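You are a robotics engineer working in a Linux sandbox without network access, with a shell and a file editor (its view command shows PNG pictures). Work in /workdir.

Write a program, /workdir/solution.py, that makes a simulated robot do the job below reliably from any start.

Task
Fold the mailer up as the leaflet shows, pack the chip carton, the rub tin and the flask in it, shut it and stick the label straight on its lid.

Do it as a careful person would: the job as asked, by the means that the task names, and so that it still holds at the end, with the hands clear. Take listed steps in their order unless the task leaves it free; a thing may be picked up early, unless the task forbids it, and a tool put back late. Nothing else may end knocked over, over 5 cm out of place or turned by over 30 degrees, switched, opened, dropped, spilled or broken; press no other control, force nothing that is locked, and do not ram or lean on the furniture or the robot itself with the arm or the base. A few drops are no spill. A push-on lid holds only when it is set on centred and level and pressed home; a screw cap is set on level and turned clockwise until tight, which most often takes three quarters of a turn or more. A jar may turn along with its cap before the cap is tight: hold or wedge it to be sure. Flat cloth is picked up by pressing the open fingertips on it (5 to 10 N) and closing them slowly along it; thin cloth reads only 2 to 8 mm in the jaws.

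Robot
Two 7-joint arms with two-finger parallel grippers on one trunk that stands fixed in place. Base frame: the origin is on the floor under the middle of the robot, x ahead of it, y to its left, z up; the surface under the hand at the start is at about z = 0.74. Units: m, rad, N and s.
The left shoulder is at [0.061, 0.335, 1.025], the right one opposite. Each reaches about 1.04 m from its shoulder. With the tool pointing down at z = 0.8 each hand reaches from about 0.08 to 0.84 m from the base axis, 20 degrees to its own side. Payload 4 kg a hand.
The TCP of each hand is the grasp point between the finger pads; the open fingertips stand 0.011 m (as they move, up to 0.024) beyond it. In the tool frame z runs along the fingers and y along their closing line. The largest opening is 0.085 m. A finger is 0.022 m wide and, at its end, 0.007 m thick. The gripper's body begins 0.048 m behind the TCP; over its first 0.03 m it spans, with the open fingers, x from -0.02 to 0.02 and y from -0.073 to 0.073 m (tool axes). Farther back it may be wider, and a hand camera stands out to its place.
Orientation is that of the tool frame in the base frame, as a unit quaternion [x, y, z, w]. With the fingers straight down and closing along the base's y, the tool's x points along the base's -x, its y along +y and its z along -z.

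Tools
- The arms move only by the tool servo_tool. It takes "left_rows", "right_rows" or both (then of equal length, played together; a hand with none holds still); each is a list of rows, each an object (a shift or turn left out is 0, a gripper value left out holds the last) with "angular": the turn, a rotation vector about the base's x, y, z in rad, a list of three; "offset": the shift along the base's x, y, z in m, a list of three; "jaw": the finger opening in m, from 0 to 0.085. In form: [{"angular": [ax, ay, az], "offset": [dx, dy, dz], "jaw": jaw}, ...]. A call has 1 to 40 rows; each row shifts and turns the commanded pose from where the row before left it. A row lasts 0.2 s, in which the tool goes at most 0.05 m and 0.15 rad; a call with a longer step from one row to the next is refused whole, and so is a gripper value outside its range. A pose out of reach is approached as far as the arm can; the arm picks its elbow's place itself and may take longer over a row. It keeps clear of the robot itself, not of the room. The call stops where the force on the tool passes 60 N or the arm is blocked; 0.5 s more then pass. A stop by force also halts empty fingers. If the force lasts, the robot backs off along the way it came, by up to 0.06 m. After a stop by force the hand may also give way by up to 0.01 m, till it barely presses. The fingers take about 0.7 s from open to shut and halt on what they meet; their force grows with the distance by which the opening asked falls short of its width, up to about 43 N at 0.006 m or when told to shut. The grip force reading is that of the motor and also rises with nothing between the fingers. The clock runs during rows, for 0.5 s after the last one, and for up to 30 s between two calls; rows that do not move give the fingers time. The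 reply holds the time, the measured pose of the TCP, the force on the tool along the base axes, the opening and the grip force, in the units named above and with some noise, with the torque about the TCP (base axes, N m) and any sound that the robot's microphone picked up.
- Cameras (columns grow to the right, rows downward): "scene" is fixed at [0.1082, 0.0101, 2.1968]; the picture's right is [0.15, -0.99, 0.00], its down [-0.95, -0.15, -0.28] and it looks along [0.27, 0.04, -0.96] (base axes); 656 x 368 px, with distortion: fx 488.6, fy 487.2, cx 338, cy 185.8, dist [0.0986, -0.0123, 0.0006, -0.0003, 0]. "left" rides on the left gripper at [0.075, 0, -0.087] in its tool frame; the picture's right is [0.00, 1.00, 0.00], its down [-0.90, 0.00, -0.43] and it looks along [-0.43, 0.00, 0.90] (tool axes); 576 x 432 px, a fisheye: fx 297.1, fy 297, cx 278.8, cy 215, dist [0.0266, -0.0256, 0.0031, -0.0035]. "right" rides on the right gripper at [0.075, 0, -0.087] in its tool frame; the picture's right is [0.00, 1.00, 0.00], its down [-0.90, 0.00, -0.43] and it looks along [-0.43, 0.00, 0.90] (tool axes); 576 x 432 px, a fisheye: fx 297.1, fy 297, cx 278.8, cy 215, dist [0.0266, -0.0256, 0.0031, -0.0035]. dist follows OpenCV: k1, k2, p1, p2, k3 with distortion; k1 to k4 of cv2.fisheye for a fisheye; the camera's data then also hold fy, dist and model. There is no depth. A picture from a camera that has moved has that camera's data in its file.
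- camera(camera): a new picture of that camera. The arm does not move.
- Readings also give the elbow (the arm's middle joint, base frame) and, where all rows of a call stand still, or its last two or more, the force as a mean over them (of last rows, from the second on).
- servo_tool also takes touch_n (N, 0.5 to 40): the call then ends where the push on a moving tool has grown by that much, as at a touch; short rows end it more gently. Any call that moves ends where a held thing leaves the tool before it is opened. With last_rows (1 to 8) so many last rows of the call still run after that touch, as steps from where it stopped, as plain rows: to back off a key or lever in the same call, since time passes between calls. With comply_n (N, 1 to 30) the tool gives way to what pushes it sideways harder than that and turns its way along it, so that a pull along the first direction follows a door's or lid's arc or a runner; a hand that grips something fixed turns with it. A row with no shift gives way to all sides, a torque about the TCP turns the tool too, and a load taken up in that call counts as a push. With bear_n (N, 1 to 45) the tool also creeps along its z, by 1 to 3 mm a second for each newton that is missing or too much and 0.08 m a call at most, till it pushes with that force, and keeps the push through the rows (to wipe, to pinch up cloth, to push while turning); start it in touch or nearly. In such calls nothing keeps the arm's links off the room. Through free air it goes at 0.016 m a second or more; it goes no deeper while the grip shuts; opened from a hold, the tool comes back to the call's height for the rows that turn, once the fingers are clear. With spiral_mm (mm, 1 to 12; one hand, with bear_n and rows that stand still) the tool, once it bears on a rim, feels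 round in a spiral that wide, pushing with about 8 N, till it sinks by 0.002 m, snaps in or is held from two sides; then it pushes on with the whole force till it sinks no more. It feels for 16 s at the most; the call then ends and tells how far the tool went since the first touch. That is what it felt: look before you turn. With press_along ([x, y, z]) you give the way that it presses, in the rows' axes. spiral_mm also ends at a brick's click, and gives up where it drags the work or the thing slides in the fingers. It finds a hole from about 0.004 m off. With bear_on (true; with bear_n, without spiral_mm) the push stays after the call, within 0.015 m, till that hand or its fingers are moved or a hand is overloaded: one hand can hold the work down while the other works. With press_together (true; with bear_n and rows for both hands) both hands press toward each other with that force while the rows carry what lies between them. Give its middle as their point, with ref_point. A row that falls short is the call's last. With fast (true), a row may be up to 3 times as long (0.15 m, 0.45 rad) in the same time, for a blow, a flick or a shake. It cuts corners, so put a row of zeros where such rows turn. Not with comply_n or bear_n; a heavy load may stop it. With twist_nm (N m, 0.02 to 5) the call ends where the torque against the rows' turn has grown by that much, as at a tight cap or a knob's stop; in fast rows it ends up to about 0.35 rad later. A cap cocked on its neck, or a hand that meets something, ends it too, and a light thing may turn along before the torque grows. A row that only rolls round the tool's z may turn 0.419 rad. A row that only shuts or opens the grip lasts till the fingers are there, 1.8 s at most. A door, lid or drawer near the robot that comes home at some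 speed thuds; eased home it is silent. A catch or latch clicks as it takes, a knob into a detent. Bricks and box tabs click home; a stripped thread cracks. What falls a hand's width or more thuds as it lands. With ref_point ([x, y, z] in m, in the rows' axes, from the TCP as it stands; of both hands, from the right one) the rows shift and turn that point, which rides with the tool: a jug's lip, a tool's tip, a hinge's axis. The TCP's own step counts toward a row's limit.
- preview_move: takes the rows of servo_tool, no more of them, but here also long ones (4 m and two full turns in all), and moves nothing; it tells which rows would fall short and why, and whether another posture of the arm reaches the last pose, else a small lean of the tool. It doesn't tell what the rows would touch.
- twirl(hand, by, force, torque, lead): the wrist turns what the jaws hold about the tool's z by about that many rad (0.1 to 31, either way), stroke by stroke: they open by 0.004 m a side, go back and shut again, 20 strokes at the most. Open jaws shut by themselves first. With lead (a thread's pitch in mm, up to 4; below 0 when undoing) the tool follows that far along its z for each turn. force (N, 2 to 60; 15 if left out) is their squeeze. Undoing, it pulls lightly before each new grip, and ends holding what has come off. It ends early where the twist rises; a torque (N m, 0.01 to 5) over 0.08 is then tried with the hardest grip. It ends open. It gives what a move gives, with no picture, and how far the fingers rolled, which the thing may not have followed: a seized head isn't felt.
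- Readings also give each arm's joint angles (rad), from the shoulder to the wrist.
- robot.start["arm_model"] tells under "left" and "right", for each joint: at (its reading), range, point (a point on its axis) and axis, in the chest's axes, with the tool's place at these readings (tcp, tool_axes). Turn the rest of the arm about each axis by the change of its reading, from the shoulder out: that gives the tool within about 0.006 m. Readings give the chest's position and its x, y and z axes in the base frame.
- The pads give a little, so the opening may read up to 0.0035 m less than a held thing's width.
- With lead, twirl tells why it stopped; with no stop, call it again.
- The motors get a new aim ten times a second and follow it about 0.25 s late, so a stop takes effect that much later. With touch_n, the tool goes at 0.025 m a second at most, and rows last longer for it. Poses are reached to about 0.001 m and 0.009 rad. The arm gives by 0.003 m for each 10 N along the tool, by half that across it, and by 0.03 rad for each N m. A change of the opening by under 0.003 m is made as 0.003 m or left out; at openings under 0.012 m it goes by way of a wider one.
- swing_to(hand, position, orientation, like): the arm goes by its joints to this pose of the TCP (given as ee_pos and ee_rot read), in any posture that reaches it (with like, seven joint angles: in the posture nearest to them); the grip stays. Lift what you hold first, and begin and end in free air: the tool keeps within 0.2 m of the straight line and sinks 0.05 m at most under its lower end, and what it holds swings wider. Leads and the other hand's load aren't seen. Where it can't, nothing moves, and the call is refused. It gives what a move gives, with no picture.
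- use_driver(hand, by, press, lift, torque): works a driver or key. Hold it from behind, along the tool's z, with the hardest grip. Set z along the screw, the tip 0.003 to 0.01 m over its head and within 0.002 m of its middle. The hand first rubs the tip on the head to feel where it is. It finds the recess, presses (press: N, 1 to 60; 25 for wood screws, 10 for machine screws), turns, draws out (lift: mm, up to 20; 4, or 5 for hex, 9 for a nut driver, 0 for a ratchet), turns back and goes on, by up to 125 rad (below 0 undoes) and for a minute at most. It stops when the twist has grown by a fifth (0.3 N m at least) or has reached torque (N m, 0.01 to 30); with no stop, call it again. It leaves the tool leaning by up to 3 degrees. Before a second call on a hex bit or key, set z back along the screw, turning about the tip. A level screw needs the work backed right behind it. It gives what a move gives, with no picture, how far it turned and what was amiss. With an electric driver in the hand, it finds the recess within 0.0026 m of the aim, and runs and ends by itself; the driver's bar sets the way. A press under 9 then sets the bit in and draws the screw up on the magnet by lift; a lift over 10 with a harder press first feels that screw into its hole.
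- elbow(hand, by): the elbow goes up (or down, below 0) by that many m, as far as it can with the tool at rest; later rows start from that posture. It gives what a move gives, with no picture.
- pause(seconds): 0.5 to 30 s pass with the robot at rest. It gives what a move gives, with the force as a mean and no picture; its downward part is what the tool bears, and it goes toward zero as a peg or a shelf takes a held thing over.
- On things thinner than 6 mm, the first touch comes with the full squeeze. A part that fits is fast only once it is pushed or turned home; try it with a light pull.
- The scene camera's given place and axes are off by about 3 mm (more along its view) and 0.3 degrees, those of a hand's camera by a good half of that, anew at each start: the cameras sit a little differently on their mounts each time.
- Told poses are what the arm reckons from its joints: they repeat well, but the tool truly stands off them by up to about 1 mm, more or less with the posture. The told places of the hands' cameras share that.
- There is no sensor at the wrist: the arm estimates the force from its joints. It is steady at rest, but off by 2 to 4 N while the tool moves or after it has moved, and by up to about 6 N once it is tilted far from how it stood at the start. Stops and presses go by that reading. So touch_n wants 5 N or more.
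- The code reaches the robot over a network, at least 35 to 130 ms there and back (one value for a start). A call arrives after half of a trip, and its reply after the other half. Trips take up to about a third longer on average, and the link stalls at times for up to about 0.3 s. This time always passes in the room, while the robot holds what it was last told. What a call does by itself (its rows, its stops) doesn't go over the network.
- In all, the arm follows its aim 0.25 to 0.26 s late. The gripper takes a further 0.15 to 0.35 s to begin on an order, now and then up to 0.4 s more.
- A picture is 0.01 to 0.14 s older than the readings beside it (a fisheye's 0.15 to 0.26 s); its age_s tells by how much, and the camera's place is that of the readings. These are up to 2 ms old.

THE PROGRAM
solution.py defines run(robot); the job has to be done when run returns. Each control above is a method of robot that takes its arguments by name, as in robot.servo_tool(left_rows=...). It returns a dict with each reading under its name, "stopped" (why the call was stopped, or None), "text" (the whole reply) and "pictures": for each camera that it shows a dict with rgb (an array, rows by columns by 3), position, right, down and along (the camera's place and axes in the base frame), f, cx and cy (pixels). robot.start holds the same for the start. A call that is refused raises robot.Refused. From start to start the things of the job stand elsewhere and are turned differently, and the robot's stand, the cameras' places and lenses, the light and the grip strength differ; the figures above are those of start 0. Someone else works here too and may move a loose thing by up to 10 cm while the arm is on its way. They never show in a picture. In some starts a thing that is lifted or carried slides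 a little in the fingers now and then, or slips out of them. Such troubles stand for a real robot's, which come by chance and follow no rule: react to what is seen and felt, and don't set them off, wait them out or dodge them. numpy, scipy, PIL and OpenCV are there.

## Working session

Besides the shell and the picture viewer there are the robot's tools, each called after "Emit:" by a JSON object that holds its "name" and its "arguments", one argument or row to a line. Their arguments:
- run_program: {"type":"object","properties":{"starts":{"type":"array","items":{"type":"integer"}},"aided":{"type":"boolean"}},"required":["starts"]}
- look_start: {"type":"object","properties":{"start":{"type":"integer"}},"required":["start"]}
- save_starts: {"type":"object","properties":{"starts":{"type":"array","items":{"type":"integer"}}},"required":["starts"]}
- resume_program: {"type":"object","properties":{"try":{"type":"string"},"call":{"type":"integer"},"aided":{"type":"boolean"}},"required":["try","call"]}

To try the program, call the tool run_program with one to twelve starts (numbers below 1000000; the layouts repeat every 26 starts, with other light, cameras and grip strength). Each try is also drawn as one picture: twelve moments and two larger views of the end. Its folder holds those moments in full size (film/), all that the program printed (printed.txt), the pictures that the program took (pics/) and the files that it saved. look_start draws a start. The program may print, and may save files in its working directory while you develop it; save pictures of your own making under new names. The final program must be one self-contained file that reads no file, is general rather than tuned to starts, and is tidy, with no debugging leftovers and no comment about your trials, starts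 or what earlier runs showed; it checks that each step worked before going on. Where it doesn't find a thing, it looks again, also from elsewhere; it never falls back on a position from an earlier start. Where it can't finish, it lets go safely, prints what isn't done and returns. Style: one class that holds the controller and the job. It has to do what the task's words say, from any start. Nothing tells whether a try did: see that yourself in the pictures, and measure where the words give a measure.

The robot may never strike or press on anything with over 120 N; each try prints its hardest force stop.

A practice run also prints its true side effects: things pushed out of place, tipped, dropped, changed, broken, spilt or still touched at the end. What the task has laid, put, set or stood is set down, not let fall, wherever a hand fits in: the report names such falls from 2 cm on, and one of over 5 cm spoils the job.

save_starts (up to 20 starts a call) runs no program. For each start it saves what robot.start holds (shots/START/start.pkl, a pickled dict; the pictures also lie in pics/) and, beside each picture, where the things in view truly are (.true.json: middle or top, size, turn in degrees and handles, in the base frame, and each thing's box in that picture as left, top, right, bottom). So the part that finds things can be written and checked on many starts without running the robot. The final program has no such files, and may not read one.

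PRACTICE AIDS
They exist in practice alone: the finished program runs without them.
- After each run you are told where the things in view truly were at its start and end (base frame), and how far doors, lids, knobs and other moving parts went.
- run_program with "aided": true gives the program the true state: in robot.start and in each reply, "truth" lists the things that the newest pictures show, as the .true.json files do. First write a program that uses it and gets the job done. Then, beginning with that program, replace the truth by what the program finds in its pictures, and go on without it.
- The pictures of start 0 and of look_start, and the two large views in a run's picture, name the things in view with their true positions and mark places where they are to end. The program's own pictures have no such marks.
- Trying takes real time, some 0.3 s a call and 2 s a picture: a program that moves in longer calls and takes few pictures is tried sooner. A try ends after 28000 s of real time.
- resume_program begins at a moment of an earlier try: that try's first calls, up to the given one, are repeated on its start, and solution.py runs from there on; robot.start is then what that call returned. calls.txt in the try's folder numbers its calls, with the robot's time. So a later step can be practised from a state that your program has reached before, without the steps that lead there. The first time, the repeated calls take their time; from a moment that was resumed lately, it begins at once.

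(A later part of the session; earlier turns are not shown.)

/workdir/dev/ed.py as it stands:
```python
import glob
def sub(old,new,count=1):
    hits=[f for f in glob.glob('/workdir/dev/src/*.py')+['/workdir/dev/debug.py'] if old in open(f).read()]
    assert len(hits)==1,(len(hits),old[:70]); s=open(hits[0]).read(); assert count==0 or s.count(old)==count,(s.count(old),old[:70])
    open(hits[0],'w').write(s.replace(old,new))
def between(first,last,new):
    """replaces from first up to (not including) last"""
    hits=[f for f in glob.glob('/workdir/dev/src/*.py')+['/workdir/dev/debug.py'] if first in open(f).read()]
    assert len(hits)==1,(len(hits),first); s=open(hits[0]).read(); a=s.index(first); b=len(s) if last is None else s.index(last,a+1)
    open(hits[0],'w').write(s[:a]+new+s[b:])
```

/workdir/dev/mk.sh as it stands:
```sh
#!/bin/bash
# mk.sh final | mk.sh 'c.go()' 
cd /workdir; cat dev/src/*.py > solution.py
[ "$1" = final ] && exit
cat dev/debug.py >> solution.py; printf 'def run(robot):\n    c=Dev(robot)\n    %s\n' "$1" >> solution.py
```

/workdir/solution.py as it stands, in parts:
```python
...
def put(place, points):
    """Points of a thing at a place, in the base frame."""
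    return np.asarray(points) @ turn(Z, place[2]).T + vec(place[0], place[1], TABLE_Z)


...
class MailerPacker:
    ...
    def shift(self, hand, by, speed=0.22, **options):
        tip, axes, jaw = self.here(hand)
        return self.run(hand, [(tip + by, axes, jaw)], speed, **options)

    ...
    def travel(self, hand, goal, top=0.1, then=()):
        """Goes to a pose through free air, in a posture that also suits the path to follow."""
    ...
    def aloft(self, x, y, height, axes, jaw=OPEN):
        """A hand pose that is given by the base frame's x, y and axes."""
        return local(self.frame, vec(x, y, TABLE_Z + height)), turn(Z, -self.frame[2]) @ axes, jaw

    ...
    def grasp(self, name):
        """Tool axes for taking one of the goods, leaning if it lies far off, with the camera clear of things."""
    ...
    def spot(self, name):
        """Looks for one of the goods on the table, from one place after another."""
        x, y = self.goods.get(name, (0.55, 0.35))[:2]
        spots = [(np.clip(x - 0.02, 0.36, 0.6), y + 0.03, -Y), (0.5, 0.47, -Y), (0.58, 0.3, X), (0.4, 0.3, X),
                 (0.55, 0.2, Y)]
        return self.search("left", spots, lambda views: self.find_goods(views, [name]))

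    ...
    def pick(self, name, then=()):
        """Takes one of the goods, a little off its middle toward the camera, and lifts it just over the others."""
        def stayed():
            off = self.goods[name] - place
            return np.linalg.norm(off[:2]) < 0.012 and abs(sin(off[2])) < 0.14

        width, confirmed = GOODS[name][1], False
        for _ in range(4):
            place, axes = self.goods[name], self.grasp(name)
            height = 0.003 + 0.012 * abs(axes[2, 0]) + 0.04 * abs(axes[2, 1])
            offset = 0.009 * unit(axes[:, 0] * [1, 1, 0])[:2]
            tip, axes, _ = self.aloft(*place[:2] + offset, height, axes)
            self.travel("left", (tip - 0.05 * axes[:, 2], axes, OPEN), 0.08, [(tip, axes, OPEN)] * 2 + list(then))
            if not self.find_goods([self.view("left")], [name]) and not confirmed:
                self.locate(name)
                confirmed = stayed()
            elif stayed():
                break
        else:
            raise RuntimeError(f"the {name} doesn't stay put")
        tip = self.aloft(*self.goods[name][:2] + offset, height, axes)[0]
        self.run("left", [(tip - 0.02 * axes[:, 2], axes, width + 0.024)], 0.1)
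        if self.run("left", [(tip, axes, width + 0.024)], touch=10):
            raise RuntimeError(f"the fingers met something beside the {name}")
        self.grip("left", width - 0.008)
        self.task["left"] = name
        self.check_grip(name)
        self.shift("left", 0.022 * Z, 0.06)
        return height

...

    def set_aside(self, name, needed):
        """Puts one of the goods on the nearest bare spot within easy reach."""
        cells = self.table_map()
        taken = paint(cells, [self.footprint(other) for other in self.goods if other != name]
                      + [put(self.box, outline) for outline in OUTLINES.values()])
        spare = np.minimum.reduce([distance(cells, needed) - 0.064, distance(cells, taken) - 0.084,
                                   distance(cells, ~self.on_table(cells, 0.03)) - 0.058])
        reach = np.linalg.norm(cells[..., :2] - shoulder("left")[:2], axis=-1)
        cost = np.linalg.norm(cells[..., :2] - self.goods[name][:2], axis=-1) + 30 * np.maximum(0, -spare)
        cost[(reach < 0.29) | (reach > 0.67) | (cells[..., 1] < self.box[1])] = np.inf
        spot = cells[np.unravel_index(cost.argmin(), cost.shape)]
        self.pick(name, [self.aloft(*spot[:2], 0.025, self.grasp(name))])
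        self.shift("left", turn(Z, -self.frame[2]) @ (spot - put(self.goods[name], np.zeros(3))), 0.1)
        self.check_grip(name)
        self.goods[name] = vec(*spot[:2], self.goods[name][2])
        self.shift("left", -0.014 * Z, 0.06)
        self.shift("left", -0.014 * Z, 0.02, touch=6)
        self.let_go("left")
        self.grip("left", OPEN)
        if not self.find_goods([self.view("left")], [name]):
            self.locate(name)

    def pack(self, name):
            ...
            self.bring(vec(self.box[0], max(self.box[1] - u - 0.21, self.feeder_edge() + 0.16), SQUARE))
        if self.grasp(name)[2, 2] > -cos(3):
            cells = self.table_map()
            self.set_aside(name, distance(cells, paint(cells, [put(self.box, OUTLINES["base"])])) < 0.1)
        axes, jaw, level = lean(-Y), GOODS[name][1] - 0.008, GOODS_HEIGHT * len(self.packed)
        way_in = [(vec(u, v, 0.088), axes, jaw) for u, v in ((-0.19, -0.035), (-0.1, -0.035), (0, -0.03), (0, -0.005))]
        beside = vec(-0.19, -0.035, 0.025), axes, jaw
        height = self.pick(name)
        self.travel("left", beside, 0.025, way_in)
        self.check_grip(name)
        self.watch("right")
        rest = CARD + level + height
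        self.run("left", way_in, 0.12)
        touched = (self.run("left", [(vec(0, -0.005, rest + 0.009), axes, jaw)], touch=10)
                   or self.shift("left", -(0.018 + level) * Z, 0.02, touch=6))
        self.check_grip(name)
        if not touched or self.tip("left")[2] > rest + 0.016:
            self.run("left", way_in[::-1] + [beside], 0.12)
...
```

```bash
cd /workdir/dev; cat src/4_look.py
```

```text
    # Looking round

    def aloft(self, x, y, height, axes, jaw=OPEN):
        """A hand pose that is given by the base frame's x, y and axes."""
        return local(self.frame, vec(x, y, TABLE_Z + height)), turn(Z, -self.frame[2]) @ axes, jaw

    def post(self, hand, near=False):
        """Takes a hand to where it sees the mailer: near it, or aside and out of the other's way."""
        s = SIDES[hand]
        x = np.clip(self.box[0] - 0.02, 0.38, 0.56)
        axes = turn(Z, SQUARE) @ (lean(turn(Z, 35 * s) @ -Y, 6 * s) if near else lean(s * X, 28 * s))
        pose = self.aloft(x, self.box[1] - s * (0.14 if near else 0.29), 0.2, axes)
        tip, now, jaw = self.here(hand)
        if np.linalg.norm(tip - pose[0]) > 0.025 or abs(now - pose[1]).max() > 0.1 or jaw < OPEN:
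            self.travel(hand, pose, 0.14)

    def survey(self):
        """Looks the whole table over with both hands."""
        for hand, y in (("right", -0.4), ("left", 0.42)):
            self.unwind(hand, self.aloft(0.5, y, 0.31, lean(np.sign(y) * Y)))
        views = []
        for x in (0.52, 0.42, 0.6):
            for stations in ((("left", 0.48, Y), ("right", -0.1, Y)), (("right", -0.4, -Y), ("left", 0.17, -Y))):
                for hand, y, camera in stations:
                    self.travel(hand, self.aloft(x, y, 0.31, lean(camera)), 0.25)
                views += [self.view(hand) for hand in SIDES]
            self.find_table(views)
            self.find_leaflet(views)
            if self.box is None:
                self.box = self.find_mailer(views, [self.bends], {}, calibrate=True)[0]
            if self.box is not None:
                self.find_goods(views, GOODS)
                self.find_label(views)
            if self.label is not None and len(self.goods) == len(GOODS):
                break
        if self.box is None:
            raise RuntimeError("the blank isn't to be seen")

    def look(self, hand, *outcomes):
        """Measures the mailer's place and bends; outcomes are the bends that the last step may have left."""
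        hoped, other = outcomes[0] if outcomes else {}, HANDS[-SIDES[hand]]
        self.loose |= set(hoped)
        spreads = {name: 16 if name in hoped else 4 for name in HINGES if name in self.loose}
        before, views = dict(self.bends), []
        self.bends.update(hoped)
        flat = not any(self.bends.values())  # the flat blank also serves to calibrate the cameras
        for near, far in ((hand, other), (other, hand)):
            free = [h for h in (far, near) if self.task[h] is None]
            for h in free:
                self.post(h, h == near)
            views += [self.view(h) for h in free]
            place, bends = self.find_mailer(views, [{**before, **b} for b in (*outcomes, {})], spreads, calibrate=flat)
            if place is not None:
                self.box, self.bends, self.frame = place, bends, place
                return views
        self.bends = before
        raise RuntimeError("the mailer doesn't look as it should")

    @staticmethod
    def moved(before, after):
        return np.linalg.norm((after - before)[:2]) > 0.012 or abs(wrap(after[2] - before[2])) > 4

    def watch(self, *hands):
        """Checks from where the hands are that nobody has moved the mailer since it was measured."""
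        place = self.find_mailer([self.view(hand) for hand in hands], [self.bends], {}, least=0.5)[0]
        if place is not None and self.moved(self.box, place):
            self.box = place
            raise RuntimeError("the mailer has been moved")

    def search(self, hand, spots, find):
        """Looks down from one spot after another until find is satisfied."""
        for x, y, camera in spots:
            self.travel(hand, self.aloft(x, y, 0.27, lean(camera)), 0.2)
            if find([self.view(hand)]):
                return True
        return False
```

View /workdir/runs/079_start46/film.png

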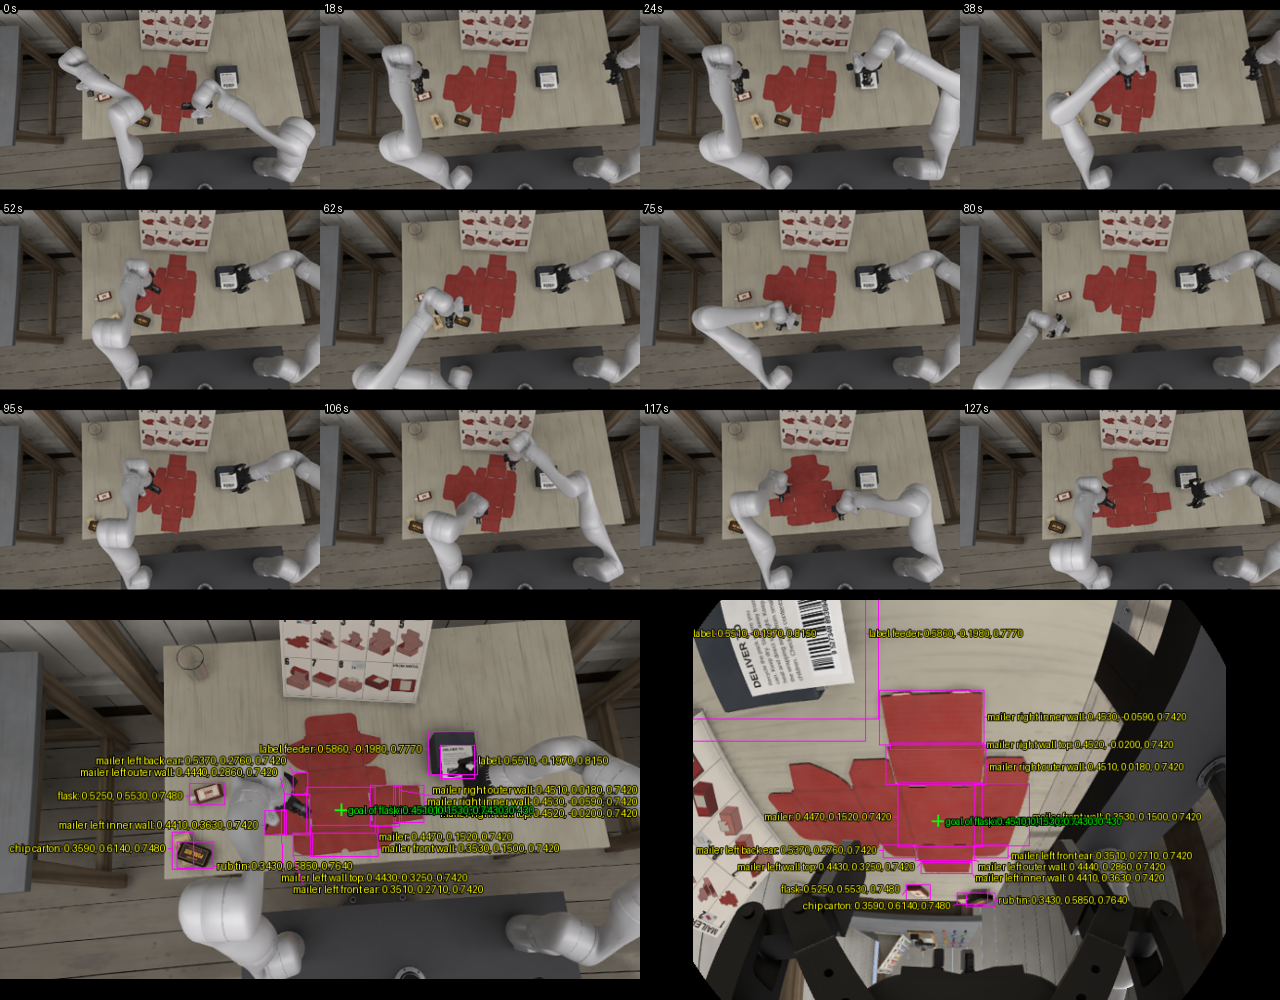

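```bash
cd /workdir; grep -n -i "carton" runs/079_start46/log.txt | head -20; sed -n 1,60p runs/079_start46/calls.txt | cut -c1-160
```

```text
9:  GOODS [6, 8, 12, 14] carton:(0.5,-0.2,-2.0) tin:(1.8,-2.0,2.0) flask:(-1.7,0.8,1.0)
24:31 79s set_aside<remove l(-267,414,20) F(2,-4,7) o55.7  | carton(358,614,748,-161,0) held(-7,-0,16,10)
1 12.1 s swing_to
2 16.6 s swing_to
3 18.0 s servo_tool
4 24.0 s servo_tool
5 25.1 s pause
6 25.1 s camera
7 26.2 s pause
8 26.2 s camera
9 32.1 s servo_tool
10 38.0 s servo_tool
11 39.2 s pause
12 39.3 s camera
13 40.4 s pause
14 40.5 s camera
15 45.3 s servo_tool
16 52.4 s servo_tool
17 53.4 s pause
18 53.5 s camera
19 54.8 s pause
20 54.8 s camera
21 62.5 s servo_tool
22 63.5 s pause
23 63.6 s camera
24 67.3 s servo_tool
25 68.4 s pause
26 68.5 s camera
27 71.3 s servo_tool
28 72.6 s servo_tool
29 74.7 s servo_tool
30 75.6 s servo_tool
31 79.0 s servo_tool
32 79.9 s servo_tool
33 81.0 s servo_tool
34 82.1 s servo_tool
35 83.1 s servo_tool
36 84.2 s servo_tool
37 85.3 s pause
38 85.4 s camera
39 94.9 s servo_tool
40 96.0 s pause
41 96.0 s camera
42 97.1 s pause
43 97.2 s camera
44 100.8 s servo_tool
45 103.9 s servo_tool
46 104.9 s pause
47 105.0 s camera
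48 106.1 s pause
49 106.1 s camera
50 107.5 s servo_tool
51 108.8 s servo_tool
52 117.4 s servo_tool
53 118.1 s servo_tool
54 119.3 s servo_tool
55 121.6 s servo_tool
56 124.5 s servo_tool
57 125.6 s pause
58 125.6 s camera
59 126.7 s pause
60 126.8 s camera
```

```bash
cd /workdir/dev; cat src/2_motion.py
```

```text
class MailerPacker:
    """The controller and the job."""

    def __init__(self, robot):
        self.robot = robot
        self.now = robot.start
        self.sounds = ""
        self.frame = np.zeros(3)
        self.aim = {hand: self.measured(hand) for hand in SIDES}
        self.jaw = {hand: self.now[hand + "_opening"] for hand in SIDES}
        self.task = dict.fromkeys(SIDES)  # what each hand presses or holds
        self.mounts = {hand: np.zeros(6) for hand in SIDES}
        self.mount_information = np.diag(np.tile([0.002] * 3 + [0.0035] * 3, 2) ** -2.0)
        self.table_colour = {hand: np.full(3, 190.0) for hand in SIDES}
        self.front = self.left = self.foot = None
        self.box = self.label = None
        self.goods = {}
        self.packed = []
        self.skew = None  # how the label is held
        self.laid = False
        self.bends = dict.fromkeys(HINGES, 0.0)
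        self.loose = set()  # hinges whose bend has to be measured

    # The arms' state, in the working frame unless the base frame is named

    def measured(self, hand):
        """The TCP's position and axes in the base frame."""
        return np.array(self.now[hand + "_ee_pos"]), Rotation.from_quat(self.now[hand + "_ee_rot"]).as_matrix()

    def to_base(self, pose):
        """The TCP's position and axes in the base frame for a hand pose."""
        tip, axes, jaw = pose
        return put(self.frame, tip - axes[:, 2] * tip_length(jaw)), turn(Z, self.frame[2]) @ axes

    def from_base(self, position, axes, jaw):
        return local(self.frame, position + axes[:, 2] * tip_length(jaw)), turn(Z, -self.frame[2]) @ axes, jaw

    def here(self, hand):
        return self.from_base(*self.aim[hand], self.jaw[hand])

    def tip(self, hand):
        return self.from_base(*self.measured(hand), min(self.now[hand + "_opening"], OPEN))[0]

    def force(self, hand):
        return turn(Z, -self.frame[2]) @ self.now[hand + "_contact_force"]

    def arm(self, hand):
        """Balls round a hand and its forearm, in the base frame."""
        position, axes = self.measured(hand)
        centres, radii = hull((position + axes[:, 2] * tip_length(self.jaw[hand]), axes, self.jaw[hand]))
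        forearm = np.linspace(position - WRIST * axes[:, 2], self.now[hand + "_elbow"], 6)
        return np.vstack([centres, forearm]), np.r_[radii, [0.055] * 6]

    def kinematics(self, hand, angles):
        """The TCP's position and axes, the Jacobian and the joints' points, in the base frame."""
        model = self.robot.start["arm_model"][hand]
        rotation, shift = np.eye(3), np.array(self.now["chest position"])
        points, axes = [], []
        for zero, point, axis, angle in zip(model["at"], model["point"], model["axis"], angles):
            points.append(rotation @ point + shift)
            axes.append(rotation @ axis)
            rotation = rotation @ turn(unit(axis), np.degrees(angle - zero))
            shift = points[-1] - rotation @ point
        position = rotation @ model["tcp"] + shift
        jacobian = np.hstack([np.cross(axes, position - np.array(points)), axes]).T
        return position, rotation @ np.transpose(model["tool_axes"]), jacobian, points

    def strain(self, hand, path, angles=None):
        """How far following a path would take the arm toward its limits; near zero if it is easy."""
        angles = np.array(self.now[hand + "_joint angles"] if angles is None else angles)
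        excess, swivels, bent = np.zeros(7), [], []
        for goal, goal_axes in map(self.to_base, path):
            for _ in range(12):
                position, axes, jacobian, points = self.kinematics(hand, angles)
                error = np.r_[goal - position, rotvec(goal_axes @ axes.T)]
                if abs(error).max() < 0.004:
                    break
                step = jacobian.T @ np.linalg.solve(jacobian @ jacobian.T + 1e-4 * np.eye(6), error)
                angles = angles + step / max(1, abs(step).max() / 0.25)
            along, elbow = unit(points[5] - shoulder(hand)), points[3] - shoulder(hand)
            up = unit(Z - along * along[2])
            swivels.append(np.degrees(np.arctan2(SIDES[hand] * elbow @ np.cross(along, up), elbow @ up)))
            excess = np.maximum(excess, abs(angles) - JOINT_LIMITS + JOINT_MARGINS)
            bent.append(angles[3])
        return excess.sum() + max(0, 0.3 - min(bent)) + max(0, -22 - min(swivels), max(swivels) - 68) / 60

    # Moving

    def note(self, reply):
        self.now = reply
        self.sounds += " ".join(re.findall("heard:.*", reply["text"]))

    def pause(self, seconds):
        self.note(self.robot.pause(seconds=seconds))

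    def sync(self, hand):
        """Takes the aim to be where the hand is."""
        self.aim[hand] = self.measured(hand)[0], self.aim[hand][1]

    def waypoints(self, hand, poses, speed, spin):
        """A path of TCP positions, axes and openings in the base frame, cut into steps of one row each."""
        points = [(*self.aim[hand], self.jaw[hand])]
        for goal, goal_axes, goal_jaw in poses:
            start, axes, jaw = points[-1]
            twist = rotvec(goal_axes @ axes.T)
            rows = int(max(np.linalg.norm(goal - start) / speed, np.linalg.norm(twist) / spin) / 0.2 - 1e-6) + 1
            points += [(start + t * (goal - start), Rotation.from_rotvec(t * twist).as_matrix() @ axes,
                        jaw + t * (goal_jaw - jaw)) for t in np.arange(1, rows + 1) / rows]
        return points[1:]

    def rows(self, hand, points):
        """The servo rows that take a hand's aim through some waypoints."""
        rows = []
        for position, axes, jaw in points:
            offset, twist = position - self.aim[hand][0], rotvec(axes @ self.aim[hand][1].T)
            rows.append({"offset": offset.tolist(), "angular": twist.tolist(), "jaw": min(max(jaw, 0), OPEN)})
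            self.aim[hand], self.jaw[hand] = (position, axes), rows[-1]["jaw"]
        return rows

    def move(self, paths, speed=0.22, spin=0.7, touch=None):
        """Takes hands along paths. Returns whether a touch ended it.

        Card that shifts between the fingers doesn't end the move; any other stop is an error.
        """
        queues = {hand: [(*self.to_base(pose), pose[2]) for pose in path] for hand, path in paths.items()}
        repeats = 0
        while any(queues.values()):
            queues = {hand: self.waypoints(hand, queue, speed, spin) for hand, queue in queues.items()}
            length = max(map(len, queues.values()))
            queues = {hand: queue + queue[-1:] * (length - len(queue)) for hand, queue in queues.items()}
            call = {hand + "_rows": self.rows(hand, queue[:40]) for hand, queue in queues.items()}
            self.note(self.robot.servo_tool(**call, **({"touch_n": touch} if touch else {})))
            stop = self.now["stopped"] or ("a pose is out of reach" if "out of reach" in self.now["text"] else "")
            done = 40
            if stop:
                self.aim = {hand: self.measured(hand) for hand in SIDES}
                if "as much as was asked" in stop:
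                    return True
                if "left the tool" not in stop or any(self.task[hand] in CARRIED for hand in paths):
                    raise RuntimeError(stop)
                done = int(re.search(r"row (\d+)", stop).group(1))
                if done >= length and repeats < 2:
                    done, repeats = length - 1, repeats + 1
                self.jaw.update({hand: queue[done - 1][2] for hand, queue in queues.items()})
            queues = {hand: queue[done:] for hand, queue in queues.items()}
        return False

    def run(self, hand, path, speed=0.22, **options):
        return self.move({hand: path}, speed, **options)

    def shift(self, hand, by, speed=0.22, **options):
        tip, axes, jaw = self.here(hand)
        return self.run(hand, [(tip + by, axes, jaw)], speed, **options)

    def grip(self, hand, jaw):
        self.note(self.robot.servo_tool(**{hand + "_rows": [{"jaw": jaw}]}))
        self.jaw[hand] = jaw

    def swing(self, hand, pose, angles):
        """Takes an arm by its joints to a pose, in the posture nearest to the angles. Returns whether it went."""
        position, axes = self.to_base(pose)
        try:
            self.note(self.robot.swing_to(hand=hand, position=position.tolist(), like=angles.tolist(),
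                                          orientation=Rotation.from_matrix(axes).as_quat().tolist()))
        except self.robot.Refused:
            return False
        self.aim[hand] = self.measured(hand) if self.now["stopped"] else (position, axes)
        return True

    def unwind(self, hand, pose):
        """Swings an arm into an easy posture at a pose."""
        for swivel in (20, 0, 40):
            if self.swing(hand, pose, posture(hand, *self.to_base(pose), swivel)):
                break

    def obstacles(self, hand):
        """Balls round all that a hand has to keep clear of."""
        groups = [self.arm(HANDS[-SIDES[hand]])]
        if self.box is not None:
            groups.append((np.vstack(folded(FILLINGS, self.box, self.bends)), 0.005))
        if self.label is not None:
            top = filling(FEEDER_OUTLINE, 0.02)
            groups.append((put(self.label, np.vstack([top + z * Z for z in (0.03, FEEDER_HEIGHT - 0.012)])), 0.015))
        if self.foot is not None:
            wall = [(self.back(y) + 0.04 + 0.2 * z, y, TABLE_Z + z)
                    for y in np.arange(-0.45, 0.7, 0.04) for z in np.arange(0, 0.3, 0.04)]
            groups.append((np.array(wall), 0.035))
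        return (local(self.frame, np.vstack([centres for centres, _ in groups])),
                np.concatenate([np.broadcast_to(radii, len(centres)) for centres, radii in groups]))

    @staticmethod
    def crowding(path, obstacles):
        """How close a hand on a path comes to the obstacles; zero if it stays well clear."""
        total, last = 0, path[0][0]
        for tip, axes, jaw in path:
            for point in np.linspace(last, tip, int(np.linalg.norm(tip - last) / 0.03) + 2)[1:]:
                centres, radii = hull((point, axes, jaw))
                gap = (cdist(centres, obstacles[0]) - radii[:, None] - obstacles[1]).min()
                total += 0.1 * max(0, 1 - gap / 0.02) ** 2
            last = tip
        return total

    def routes(self, hand, start, goal, top):
        """Ways up, across and down, with the wrist rolling either way, and how long each is."""
        across = np.cross(start[1][:, 2], goal[1][:, 2]) + 1e-9
        tilt = np.degrees(np.arctan2(np.linalg.norm(across), start[1][:, 2] @ goal[1][:, 2]))
        left_over = (turn(unit(across), tilt) @ start[1]).T @ goal[1]
        short = np.degrees(np.arctan2(left_over[1, 0], left_over[0, 0]))
        higher = [] if self.task[hand] in GOODS else [z for z in (0.14, 0.2, 0.28) if z > top + 0.02]
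        for height in [top] + higher:
            first, last = (np.r_[pose[0][:2], max(pose[0][2], height)] for pose in (start, goal))
            detours = [0 * Y] + [turn(Z, -self.frame[2]) @ d for d in (-0.09 * X, -0.1 * SIDES[hand] * Y)]
            for detour in detours:
                length = np.linalg.norm(last - first) + 2 * np.linalg.norm(detour)
                for roll in (short, short - np.copysign(360, short)):
                    steps = int(max(np.hypot(roll, tilt) / 16, length / 0.088)) + 1
                    path = [(first + t * (last - first) + sin(180 * t) * detour,
                             turn(unit(across), t * tilt) @ start[1] @ turn(Z, t * roll), goal[2] if t else start[2])
                            for t in np.linspace(0, 1, steps + 1)]
                    yield [start] + path + [goal], 0.1 * (length + 2 * height) + abs(roll) / 20000

    def best_route(self, hand, start, goal, top, then, angles=None):
        """The clearest and easiest route, and its strain together with the path that is to follow."""
        obstacles = self.obstacles(hand)
        ranked = sorted(((length + self.crowding(path, obstacles), path)
                         for path, length in self.routes(hand, start, goal, top)), key=lambda entry: entry[0])
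        least, best = np.inf, None
        for cost, path in ranked[:8]:
            if cost >= least or cost > ranked[0][0] + 0.3:
                break
            strain = self.strain(hand, path + then, angles)
            if cost + strain < least:
                least, best = cost + strain, (path[1:], strain)
        return best

    def plan(self, hand, goal, top, then):
        """The least strain on the way to a pose and along the path to follow, and any swing that it takes."""
        then = list(then)[::2]
        least, choice = self.best_route(hand, self.here(hand), goal, top, then)[1], None
        if least > 0.05 and self.task[hand] is None:
            spot = local(self.frame, vec(0.42, -0.36 * SIDES[hand], TABLE_Z + 0.3))
            bar = least - 0.04
            for swivel in (25, 40, 10, 55, -5):
                for roll in (0, 60, -60):
                    rest = spot, turn(Z, roll) @ tool(-Z, goal[1][:, 0] + 0.001 * X), self.jaw[hand]
                    angles = posture(hand, *self.to_base(rest), swivel)
                    if bar > 0.005 and (abs(angles) < JOINT_LIMITS - 0.1).all():
                        trial = self.best_route(hand, rest, goal, top, then, angles)[1]
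                        if trial < bar:
                            least, bar, choice = trial, trial - 0.01, (rest, angles)
        return least, choice

    def travel(self, hand, goal, top=0.1, then=()):
        """Goes to a pose through free air, in a posture that also suits the path to follow."""
        tip, axes, jaw = self.here(hand)
        if np.linalg.norm(tip - goal[0]) < 0.001 and abs(axes - goal[1]).max() < 0.01 and jaw == goal[2]:
            return
        swing = self.plan(hand, goal, top, then)[1]
        if swing:
            self.rise(hand, swing[0][0])
            if not self.swing(hand, *swing):
                self.unwind(hand, swing[0])
                self.swing(hand, *swing)
        path = self.best_route(hand, self.here(hand), goal, top, list(then)[::2])[0]
        self.run(hand, path, 0.12 if self.task[hand] else 0.22)
        if np.linalg.norm(self.measured(hand)[0] - self.aim[hand][0]) > 0.003:
            self.sync(hand)

    def rise(self, hand, spot):
        """Goes up toward a spot as far as the arm's present posture allows."""
        tip, axes, jaw = self.here(hand)
        goals = [(point, rolled, jaw) for point in (spot, np.r_[tip[:2], spot[2]])
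                 for rolled in (tool(-Z, axes[:, 0] + 0.001 * X), axes)]
        routes = [self.best_route(hand, (tip, axes, jaw), goal, 0.14, []) for goal in goals]
        self.run(hand, min(routes, key=lambda route: max(route[1], 0.05))[0])

    def bear(self, hand, wanted, zero):
        """Steps the aim until the force on the tool is the wanted one."""
        for _ in range(2):
            lack = wanted - (self.force(hand) - zero)
            if abs(lack).max() < 2.5:
                break
            self.shift(hand, -np.clip(lack * [0.0005, 0.0006, 0.00055], -0.012, 0.012), 0.06)

    def let_go(self, hand):
        """Ends whatever a hand presses or holds, and draws it back."""
        task, self.task[hand] = self.task[hand], None
        if task == "press":
            _, axes, jaw = self.here(hand)
            self.run(hand, [(self.tip(hand) + rise * Z, axes, jaw) for rise in (0.002, 0.05)])
            self.sync(hand)
        elif task is not None:
            self.grip(hand, min(OPEN, self.now[hand + "_opening"] + (0.014 if task in GOODS else 0.027)))
            self.shift(hand, -0.06 * self.here(hand)[1][:, 2])
```

```bash
cd /workdir/dev; cat src/8_job.py
```

```text
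    # The job

    def recover(self, keep=("label",)):
        """Frees the hands after a step has gone wrong, setting down whatever they still carry."""
        for hand in SIDES:
            task = self.task[hand]
            if task in keep:
                continue
            try:
                if task in GOODS:
                    self.goods[task] = np.r_[self.measured(hand)[0][:2], self.goods[task][2]]
                if task == "label" or task in GOODS and self.now[hand + "_opening"] > GOODS[task][1] - 0.006:
                    self.shift(hand, -(self.tip(hand)[2] + 0.002) * Z, touch=6)
                if task is None and self.tip(hand)[2] < 0.19:
                    self.task[hand] = "nothing"
                self.let_go(hand)
            except (RuntimeError, self.robot.Refused) as trouble:
                print(f"The {hand} hand couldn't draw back: {trouble}")

    def achieve(self, what, action, done, eye=None, *outcomes, tries=3):
        """Repeats an action until its check holds; eye names the hand that measures the mailer afterwards."""
        for _ in range(tries):
            if done():
                return
            try:
                action()
            except (RuntimeError, self.robot.Refused) as trouble:
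                print(f"Trying to {what}: {trouble}")
                self.recover()
            if eye:
                self.look(eye, *outcomes)
        if not done():
            raise RuntimeError(f"couldn't {what}")

    def bend(self, what, action, eye, expected, least):
        """Folds until the first of the expected bends is at least so large."""
        hinge = next(iter(expected))
        self.achieve(what, action, lambda: self.bends[hinge] >= least, eye, expected)

    def lay_out(self):
        self.survey()
        self.look("left")
        self.achieve("slide the blank square", self.slide_blank, self.blank_ready, "left", tries=10)
        if self.clear_way([self.box], self.box):
            self.look("left")

    def raise_walls(self):
        eye = HANDS[self.front_side()]
        self.bend("crease the front wall", self.crease_front, eye, {"front wall": 47}, 20)
        self.bend("crease the back wall", self.crease_back, "left", {"back wall": 62, "left back ear": 9, "lid": 0}, 35)
        self.bend("stand the back wall up", self.stand_back, "left",
                  {"back wall": 95, "left back ear": -36, "right back ear": -36}, 78)
        self.bend("stand the front wall up", self.stand_front, eye,
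                  {"front wall": 93, "left front ear": -36, "right front ear": -36}, 78)

    def close_side(self, s):
        hand = HANDS[s]
        ears = {f"{hand} front ear": 92, f"{hand} back ear": 92}
        rolled, *sprung = self.side_states(s)
        self.achieve(f"fold the {hand} ears in", lambda: self.fold_ears(s),
                     lambda: min(self.bends[name] for name in ears) > 55, hand, ears)
        self.sounds = ""
        self.achieve(f"roll the {hand} side over", lambda: self.roll_side(s),
                     lambda: "click" in self.sounds and self.bends[f"{hand} outer wall"] > 80,
                     hand, rolled, *sprung, tries=5)
        self.bends.update({**rolled, **dict.fromkeys(ears, 90), "front wall": 90, "back wall": 90})
        self.loose -= {*rolled, *ears, "front wall", "back wall"}

    def bring(self, place):
        """Draws the folded mailer to a place and lets go of it."""
        def draw():
            self.carry("left", place)
            self.let_go("left")

        self.achieve("move the mailer", draw, lambda: self.task["left"] is None
                     and np.linalg.norm((place - self.box)[:2]) < 0.025 and abs(wrap(self.box[2] - SQUARE)) < 6, "left")

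    def pack_goods(self):
        self.bring(vec(0.48, max(-0.03, self.feeder_edge() + 0.23), SQUARE))
        for name in GOODS:
            self.achieve(f"pack the {name}", lambda: self.pack(name), lambda: name in self.packed, tries=5)

    def close_lid(self):
        self.look("left")
        self.bring(vec(0.53, max(0.1, self.feeder_edge() + 0.3), SQUARE))
        for s, hand in HANDS.items():
            self.bend(f"fold the {hand} wing in", lambda: self.fold_wing(s), hand, {f"{hand} wing": 95}, 84)
        self.achieve("shut the lid", self.shut, lambda: self.bends["lid"] > 84, "left",
                     *({"lid": lid, "tuck": tuck} for lid, tuck in ((90, 89), (67, 104), (53, 42), (20, 50))))
        self.bends.update(lid=91, tuck=88)
        self.loose.clear()

    def steps(self):
        return [("lay the blank out", self.lay_out),
                ("raise the front and back walls", self.raise_walls),
                ("close the left side", lambda: self.close_side(-1)),
                ("close the right side", lambda: self.close_side(1)),
                ("pack the goods", self.pack_goods),
                ("shut the lid", self.close_lid),
                ("stick the label on", self.stick_label)]

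    def work(self):
        steps = self.steps()
        try:
            while steps:
                steps[0][1]()
                steps.pop(0)
        except Exception as trouble:  # whatever ends the job early, the hands still let go
            print(f"Stopped: {trouble}. Not done: {', '.join(what for what, _ in steps)}.")
            self.recover(keep=())


def run(robot):
    MailerPacker(robot).work()
```

```bash
cd /workdir/dev; python - <<'E'
from ed import *
sub('''    def set_aside(self, name, needed):
''','''    def carrying_height(self, name, spot):
        """How high to carry one of the goods to a spot: low, unless another lies in the way."""
        others = [place[:2] for other, place in self.goods.items() if other != name]
        crossing = others and cdist(np.linspace(self.goods[name][:2], spot[:2], 20), others).min() < 0.11
        return 0.04 if crossing else 0.025

    def set_aside(self, name, needed):
''')
sub('''        self.pick(name, [self.aloft(*spot[:2], 0.025, self.grasp(name))])
''','''        self.pick(name, [self.aloft(*spot[:2], 0.025, self.grasp(name))])
        top = self.carrying_height(name, spot)
        self.shift("left", (top - 0.025) * Z, 0.06)
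''')
sub('''        self.shift("left", -0.014 * Z, 0.06)
        self.shift("left", -0.014 * Z, 0.02, touch=6)
''','''        self.shift("left", (0.011 - top) * Z, 0.06)
        self.shift("left", -0.014 * Z, 0.02, touch=6)
''')
sub('''        self.travel("left", beside, 0.025, way_in)
''','''        self.travel("left", beside, self.carrying_height(name, put(self.box, beside[0])), way_in)
''')
sub('''and lifts it just over the others."""''','''and lifts it off the table."""''')
E
./mk.sh final; cd ..; python -c "import ast,sys; ast.parse(open('solution.py').read())"; wc -l solution.py; awk 'length>120' solution.py | wc -l; diff dev/final_v1.py solution.py; python -m pyflakes solution.py 2>&1 | head
```

```text
1892 solution.py
0
742a743
>         """Roughly where the flat blank lies."""
747,749c748,765
<         place, _, share, _ = self.fit_mailer(views, vec(*cells[best][:2], yaws[best]), self.bends, {}, calibrate=True)
<         if share > 0.6:
<             self.box = place
---
>         return vec(*cells[best][:2], yaws[best])
> 
>     def whereabouts(self, views):
>         """Places from which to seek the mailer: where it was left, and then farther afield."""
>         if self.box is not None:
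>             yield self.box
>             yield from (self.box + 0.07 * vec(cos(angle), sin(angle), 0) for angle in range(0, 360, 60))
>         if not any(self.bends.values()):
>             yield self.find_blank(views)
> 
>     def find_mailer(self, views, states, loose, least=0.6, calibrate=False):
>         """The place and bends of the mailer in whichever of some states fits the views best, if any fits."""
>         for start in self.whereabouts(views):
>             fits = [self.fit_mailer(views, start, bends, loose, calibrate) for bends in states]
>             place, bends, share, _ = min(fits, key=lambda fit: fit[3] + 150 * (fit[2] <= least))
>             if share > least:
>                 return place, bends
>         return None, None
874c890
<                 self.find_blank(views)
---
>                 self.box = self.find_mailer(views, [self.bends], {}, calibrate=True)[0]
896,898c912,913
<             fits = [self.fit_mailer(views, self.box, {**before, **bends}, spreads, flat) for bends in (*outcomes, {})]
<             place, bends, share, _ = min(fits, key=lambda fit: fit[3] + 150 * (fit[2] <= 0.6))
<             if share > 0.6:
---
>             place, bends = self.find_mailer(views, [{**before, **b} for b in (*outcomes, {})], spreads, calibrate=flat)
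>             if place is not None:
910,911c925,926
<         place, _, share, _ = self.fit_mailer([self.view(hand) for hand in hands], self.box, self.bends, {})
<         if share > 0.5 and self.moved(self.box, place):
---
>         place = self.find_mailer([self.view(hand) for hand in hands], [self.bends], {}, least=0.5)[0]
>         if place is not None and self.moved(self.box, place):
987c1002
<         return self.aloft(*tip[:2], np.interp(tip[0] - self.front, [0, 0.03], [0.0003, -0.0005]) - lowest, axes, 0.0)
---
>         return self.aloft(*tip[:2], np.interp(tip[0] - self.front, [0, 0.03], [0.0003, -0.002]) - lowest, axes, 0.0)
1018c1033
<         self.move(paths, 0.125)
---
>         self.move(paths, 0.05)
1077c1092
<         """Takes one of the goods, a little off its middle toward the camera, and lifts it just over the others."""
---
>         """Takes one of the goods, a little off its middle toward the camera, and lifts it off the table."""
1109a1125,1130
>     def carrying_height(self, name, spot):
>         """How high to carry one of the goods to a spot: low, unless another lies in the way."""
>         others = [place[:2] for other, place in self.goods.items() if other != name]
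>         crossing = others and cdist(np.linspace(self.goods[name][:2], spot[:2], 20), others).min() < 0.11
>         return 0.04 if crossing else 0.025
> 
1121a1143,1144
>         top = self.carrying_height(name, spot)
>         self.shift("left", (top - 0.025) * Z, 0.06)
1125c1148
<         self.shift("left", -0.014 * Z, 0.06)
---
>         self.shift("left", (0.011 - top) * Z, 0.06)
1147c1170
<         self.travel("left", beside, 0.025, way_in)
---
>         self.travel("left", beside, self.carrying_height(name, put(self.box, beside[0])), way_in)
python3.13: No module named pyflakes
```

Emit:
{"name": "run_program", "arguments": {
  "starts": [599,600,603,604,605,606,607,608,618,619,621,622]
}}

```text
start 599: the program ran to its end; ended at 1177 s after 529 calls; force stops 0; side effects: none; picture: runs/080_start599/film.png
truly, at the start (base frame, m): mailer middle [0.512, 0.053, 0.741], turned -96.0 degrees; chip carton middle [0.749, 0.39, 0.748], turned -63.0 degrees; mailer inside top [0.516, 0.053, 0.743], turned -96.0 degrees; rub tin middle [0.567, 0.402, 0.748], turned -135.0 degrees; flask middle [0.802, 0.208, 0.748], turned 166.0 degrees; label middle [0.659, -0.302, 0.815], turned -97.0 degrees; mailer right wall top middle [0.495, -0.119, 0.741], turned to 0.0 degrees (shut 90.0, open 0.0); mailer right outer wall middle [0.499, -0.08, 0.741], turned to -0.0 degrees (shut 90.0, open 0.0); mailer right front ear middle [0.408, -0.058, 0.741], turned to -0.0 degrees (shut 90.0, open 0.0); mailer right inner wall middle [0.492, -0.157, 0.741], turned to 0.0 degrees (shut 90.0, open 0.0); mailer right back ear middle [0.593, -0.077, 0.741], turned to 0.0 degrees (shut 90.0, open 0.0); mailer front wall middle [0.419, 0.063, 0.741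], turned to 0.0 degrees (shut 90.0, open 0.0); mailer left inner wall middle [0.533, 0.263, 0.741], turned to 0.0 degrees (shut 90.0, open 0.0); mailer left wall top middle [0.529, 0.225, 0.741], turned to 0.0 degrees (shut 90.0, open 0.0); mailer left front ear middle [0.432, 0.183, 0.741], turned to -0.0 degrees (shut 90.0, open 0.0); mailer back wall middle [0.607, 0.044, 0.741], turned to -0.0 degrees (shut 90.0, open 0.0)
truly, at the end (base frame, m): label middle [0.528, 0.074, 0.812], turned -91.0 degrees; mailer left wall top middle [0.528, 0.196, 0.813], turned to 85.3 degrees (shut 90.0, open 0.0); mailer right wall top middle [0.527, 0.005, 0.813], turned to 88.6 degrees (shut 90.0, open 0.0); mailer left outer wall middle [0.528, 0.199, 0.777], turned to 89.6 degrees (shut 90.0, open 0.0); mailer right outer wall middle [0.527, 0.002, 0.777], turned to 89.6 degrees (shut 90.0, open 0.0); mailer left inner wall middle [0.528, 0.192, 0.778], turned to 94.1 degrees (shut 90.0, open 0.0); mailer left lid wing middle [0.529, 0.185, 0.784], turned to 95.9 degrees (shut 90.0, open 0.0); mailer right inner wall middle [0.527, 0.009, 0.778], turned to 90.8 degrees (shut 90.0, open 0.0); mailer right lid wing middle [0.529, 0.017, 0.784], turned to 97.0 degrees (shut 90.0, open 0.0); label feeder middle [0.694, -0.307, 0.777], turned -97.0 degrees; mailer lid middle [0.528, 0.101, 0.81], turned to 91.5 degrees (shut 90.0, open 0.0); mailer front wall middle [0.468, 0.101, 0.777], turned to 89.5 degrees (shut 90.0, open 0.0); mailer tuck flap middle [0.471, 0.101, 0.776], turned to 88.1 degrees (shut 90.0, open 0.0); mailer back wall middle [0.586, 0.1, 0.777], turned to 90.8 degrees (shut 90.0, open 0.0)
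truly, parts that move: mailer right wall top turns from 90 (shut) to 0 (open) degrees: 0 at the start, -0.9 to 99.1 on the way, 88.6 at the end; mailer right outer wall turns from 90 (shut) to 0 (open) degrees: -0 at the start, -0.6 to 90.3 on the way, 89.6 at the end; mailer right front ear turns from 90 (shut) to 0 (open) degrees: -0 at the start, -65.6 to 153.9 on the way, 89.5 at the end; mailer right inner wall turns from 90 (shut) to 0 (open) degrees: 0 at the start, 0 to 110.8 on the way, 90.8 at the end; mailer right back ear turns from 90 (shut) to 0 (open) degrees: 0 at the start, -66.8 to 149.4 on the way, 89.5 at the end; mailer front wall turns from 90 (shut) to 0 (open) degrees: 0 at the start, -0.4 to 159.7 on the way, 89.5 at the end; mailer left inner wall turns from 90 (shut) to 0 (open) degrees: 0 at the start, 0 to 133.7 on the way, 94.1 at the end; mailer left wall top turns from 90 (shut) to 0 (open) degrees: 0 at the start, -0.8 to 87.8 on the way, 85.3 at the end

start 600: the program ran to its end; ended at 1149 s after 515 calls; force stops 0; side effects: none; picture: runs/080_start600/film.png
truly, at the start (base frame, m): mailer middle [0.511, -0.009, 0.741], turned -83.0 degrees; chip carton middle [0.718, 0.249, 0.748], turned -122.0 degrees; mailer inside top [0.515, -0.009, 0.743], turned -83.0 degrees; rub tin middle [0.476, 0.434, 0.748], turned -77.0 degrees; flask middle [0.698, 0.363, 0.748], turned 19.0 degrees; label middle [0.493, -0.425, 0.815], turned -92.0 degrees; mailer right wall top middle [0.533, -0.18, 0.741], turned to 0.0 degrees (shut 90.0, open 0.0); mailer right outer wall middle [0.528, -0.142, 0.741], turned to -0.0 degrees (shut 90.0, open 0.0); mailer right inner wall middle [0.538, -0.218, 0.741],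 turned to 0.0 degrees (shut 90.0, open 0.0); mailer right front ear middle [0.434, -0.141, 0.741], turned to -0.0 degrees (shut 90.0, open 0.0); mailer right back ear middle [0.619, -0.118, 0.741], turned to 0.0 degrees (shut 90.0, open 0.0); mailer front wall middle [0.418, -0.021, 0.741], turned to 0.0 degrees (shut 90.0, open 0.0); mailer back wall middle [0.605, 0.003, 0.741], turned to -0.0 degrees (shut 90.0, open 0.0); mailer left inner wall middle [0.485, 0.2, 0.741], turned to 0.0 degrees (shut 90.0, open 0.0); mailer right lid wing middle [0.712, -0.098, 0.741], turned to 0.0 degrees (shut 90.0, open 0.0); mailer left wall top middle [0.489, 0.162, 0.741], turned to 0.0 degrees (shut 90.0, open 0.0)
truly, at the end (base frame, m): label middle [0.533, 0.077, 0.812], turned -90.0 degrees; mailer left wall top middle [0.531, 0.197, 0.813], turned to 90.4 degrees (shut 90.0, open 0.0); mailer right wall top middle [0.531, 0.006, 0.812], turned to 93.5 degrees (shut 90.0, open 0.0); mailer left outer wall middle [0.531, 0.2, 0.777], turned to 89.6 degrees (shut 90.0, open 0.0); mailer right outer wall middle [0.531, 0.003, 0.777], turned to 89.6 degrees (shut 90.0, open 0.0); mailer left inner wall middle [0.531, 0.193, 0.777], turned to 89.1 degrees (shut 90.0, open 0.0); mailer right inner wall middle [0.531, 0.01, 0.777], turned to 86.0 degrees (shut 90.0, open 0.0); mailer left lid wing middle [0.533, 0.186, 0.784], turned to 95.8 degrees (shut 90.0, open 0.0); mailer right lid wing middle [0.533, 0.017, 0.784], turned to 96.3 degrees (shut 90.0, open 0.0); label feeder middle [0.528, -0.426, 0.777], turned -92.0 degrees; mailer lid middle [0.532, 0.101, 0.81], turned to 91.5 degrees (shut 90.0, open 0.0); mailer front wall middle [0.472, 0.101, 0.777], turned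 to 89.5 degrees (shut 90.0, open 0.0); mailer tuck flap middle [0.475, 0.101, 0.776], turned to 88.1 degrees (shut 90.0, open 0.0); mailer back wall middle [0.59, 0.101, 0.777], turned to 90.8 degrees (shut 90.0, open 0.0)
truly, parts that move: mailer right wall top turns from 90 (shut) to 0 (open) degrees: 0 at the start, -0.9 to 98.8 on the way, 93.5 at the end; mailer right outer wall turns from 90 (shut) to 0 (open) degrees: -0 at the start, -1.9 to 90.3 on the way, 89.6 at the end; mailer right inner wall turns from 90 (shut) to 0 (open) degrees: 0 at the start, 0 to 108.8 on the way, 86 at the end; mailer right front ear turns from 90 (shut) to 0 (open) degrees: -0 at the start, -62.3 to 155.2 on the way, 89.5 at the end; mailer right back ear turns from 90 (shut) to 0 (open) degrees: 0 at the start, -65.3 to 148.4 on the way, 89.5 at the end; mailer front wall turns from 90 (shut) to 0 (open) degrees: 0 at the start, -1 to 158.4 on the way, 89.5 at the end; mailer back wall turns from 90 (shut) to 0 (open) degrees: -0 at the start, -0 to 158.4 on the way, 90.8 at the end; mailer left inner wall turns from 90 (shut) to 0 (open) degrees: 0 at the start, 0 to 104 on the way, 89.1 at the end

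start 603: the program ran to its end; ended at 1254 s after 579 calls; force stops 0; side effects: none; picture: runs/080_start603/film.png
truly, at the start (base frame, m): mailer middle [0.513, -0.047, 0.741], turned 46.0 degrees; chip carton middle [0.777, 0.161, 0.748], turned -125.0 degrees; mailer inside top [0.51, -0.044, 0.743], turned 46.0 degrees; rub tin middle [0.468, 0.283, 0.748], turned -110.0 degrees; flask middle [0.592, 0.238, 0.748], turned 76.0 degrees; label middle [0.424, -0.419, 0.815], turned -98.0 degrees; mailer right lid wing middle [0.457, 0.165, 0.741], turned to 0.0 degrees (shut 90.0, open 0.0); mailer left front ear middle [0.495, -0.199, 0.741], turned to -0.0 degrees (shut 90.0, open 0.0); mailer left outer wall middle [0.419, -0.143, 0.741], turned to -0.0 degrees (shut 90.0, open 0.0); mailer left wall top middle [0.392, -0.171, 0.741], turned to -0.0 degrees (shut 90.0, open 0.0); mailer front wall middle [0.58, -0.112, 0.741], turned to 0.0 degrees (shut 90.0, open 0.0); mailer right back ear middle [0.53, 0.105, 0.741], turned to 0.0 degrees (shut 90.0, open 0.0); mailer left inner wall middle [0.366, -0.198, 0.741], turned to 0.0 degrees (shut 90.0, open 0.0); label feeder middle [0.459, -0.423, 0.777], turned -98.0 degrees; mailer tuck flap middle [0.314, 0.146, 0.741], turned to -0.0 degrees (shut 90.0, open 0.0); mailer lid middle [0.378, 0.084, 0.741], turned to -0.0 degrees (shut 90.0, open 0.0)
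truly, at the end (base frame, m): label middle [0.528, 0.072, 0.812], turned -90.0 degrees; mailer right wall top middle [0.528, 0.003, 0.812], turned to 92.6 degrees (shut 90.0, open 0.0); mailer left wall top middle [0.528, 0.194, 0.813], turned to 89.4 degrees (shut 90.0, open 0.0); mailer right outer wall middle [0.528, 0.0, 0.777], turned to 89.6 degrees (shut 90.0, open 0.0); mailer left outer wall middle [0.528, 0.197, 0.777], turned to 89.6 degrees (shut 90.0, open 0.0); mailer right inner wall middle [0.528, 0.007, 0.777], turned to 86.9 degrees (shut 90.0, open 0.0); mailer right lid wing middle [0.529, 0.014, 0.784], turned to 96.1 degrees (shut 90.0, open 0.0); mailer left inner wall middle [0.528, 0.19, 0.778], turned to 90.0 degrees (shut 90.0, open 0.0); mailer left lid wing middle [0.529, 0.183, 0.784], turned to 95.0 degrees (shut 90.0, open 0.0); label feeder middle [0.459, -0.423, 0.777], turned -98.0 degrees; mailer lid middle [0.528, 0.099, 0.81], turned to 91.5 degrees (shut 90.0, open 0.0); mailer front wall middle [0.468, 0.099, 0.777], turned to 89.4 degrees (shut 90.0, open 0.0); mailer tuck flap middle [0.471, 0.099, 0.776], turned to 88.1 degrees (shut 90.0, open 0.0); mailer back wall middle [0.586, 0.098, 0.777], turned to 90.8 degrees (shut 90.0, open 0.0); leaflet middle [0.929, -0.138, 0.873], turned -94.0 degrees
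truly, parts that move: mailer right lid wing turns from 90 (shut) to 0 (open) degrees: 0 at the start, 0 to 165.8 on the way, 96.1 at the end; mailer left front ear turns from 90 (shut) to 0 (open) degrees: -0 at the start, -68.2 to 151.6 on the way, 89.5 at the end; mailer left outer wall turns from 90 (shut) to 0 (open) degrees: -0 at the start, -0 to 90.3 on the way, 89.6 at the end; mailer left wall top turns from 90 (shut) to 0 (open) degrees: -0 at the start, -0 to 93.9 on the way, 89.4 at the end; mailer front wall turns from 90 (shut) to 0 (open) degrees: 0 at the start, 0 to 160.5 on the way, 89.4 at the end; mailer right back ear turns from 90 (shut) to 0 (open) degrees: 0 at the start, -67.9 to 153.3 on the way, 89.5 at the end; mailer left inner wall turns from 90 (shut) to 0 (open) degrees: 0 at the start, 0 to 111.7 on the way, 90 at the end; mailer tuck flap turns from 90 (shut) to 0 (open) degrees: -0 at the start, -0 to 114.5 on the way, 88.1 at the end

start 604: the program ran to its end; ended at 1179 s after 518 calls; force stops 0; side effects: none; picture: runs/080_start604/film.png
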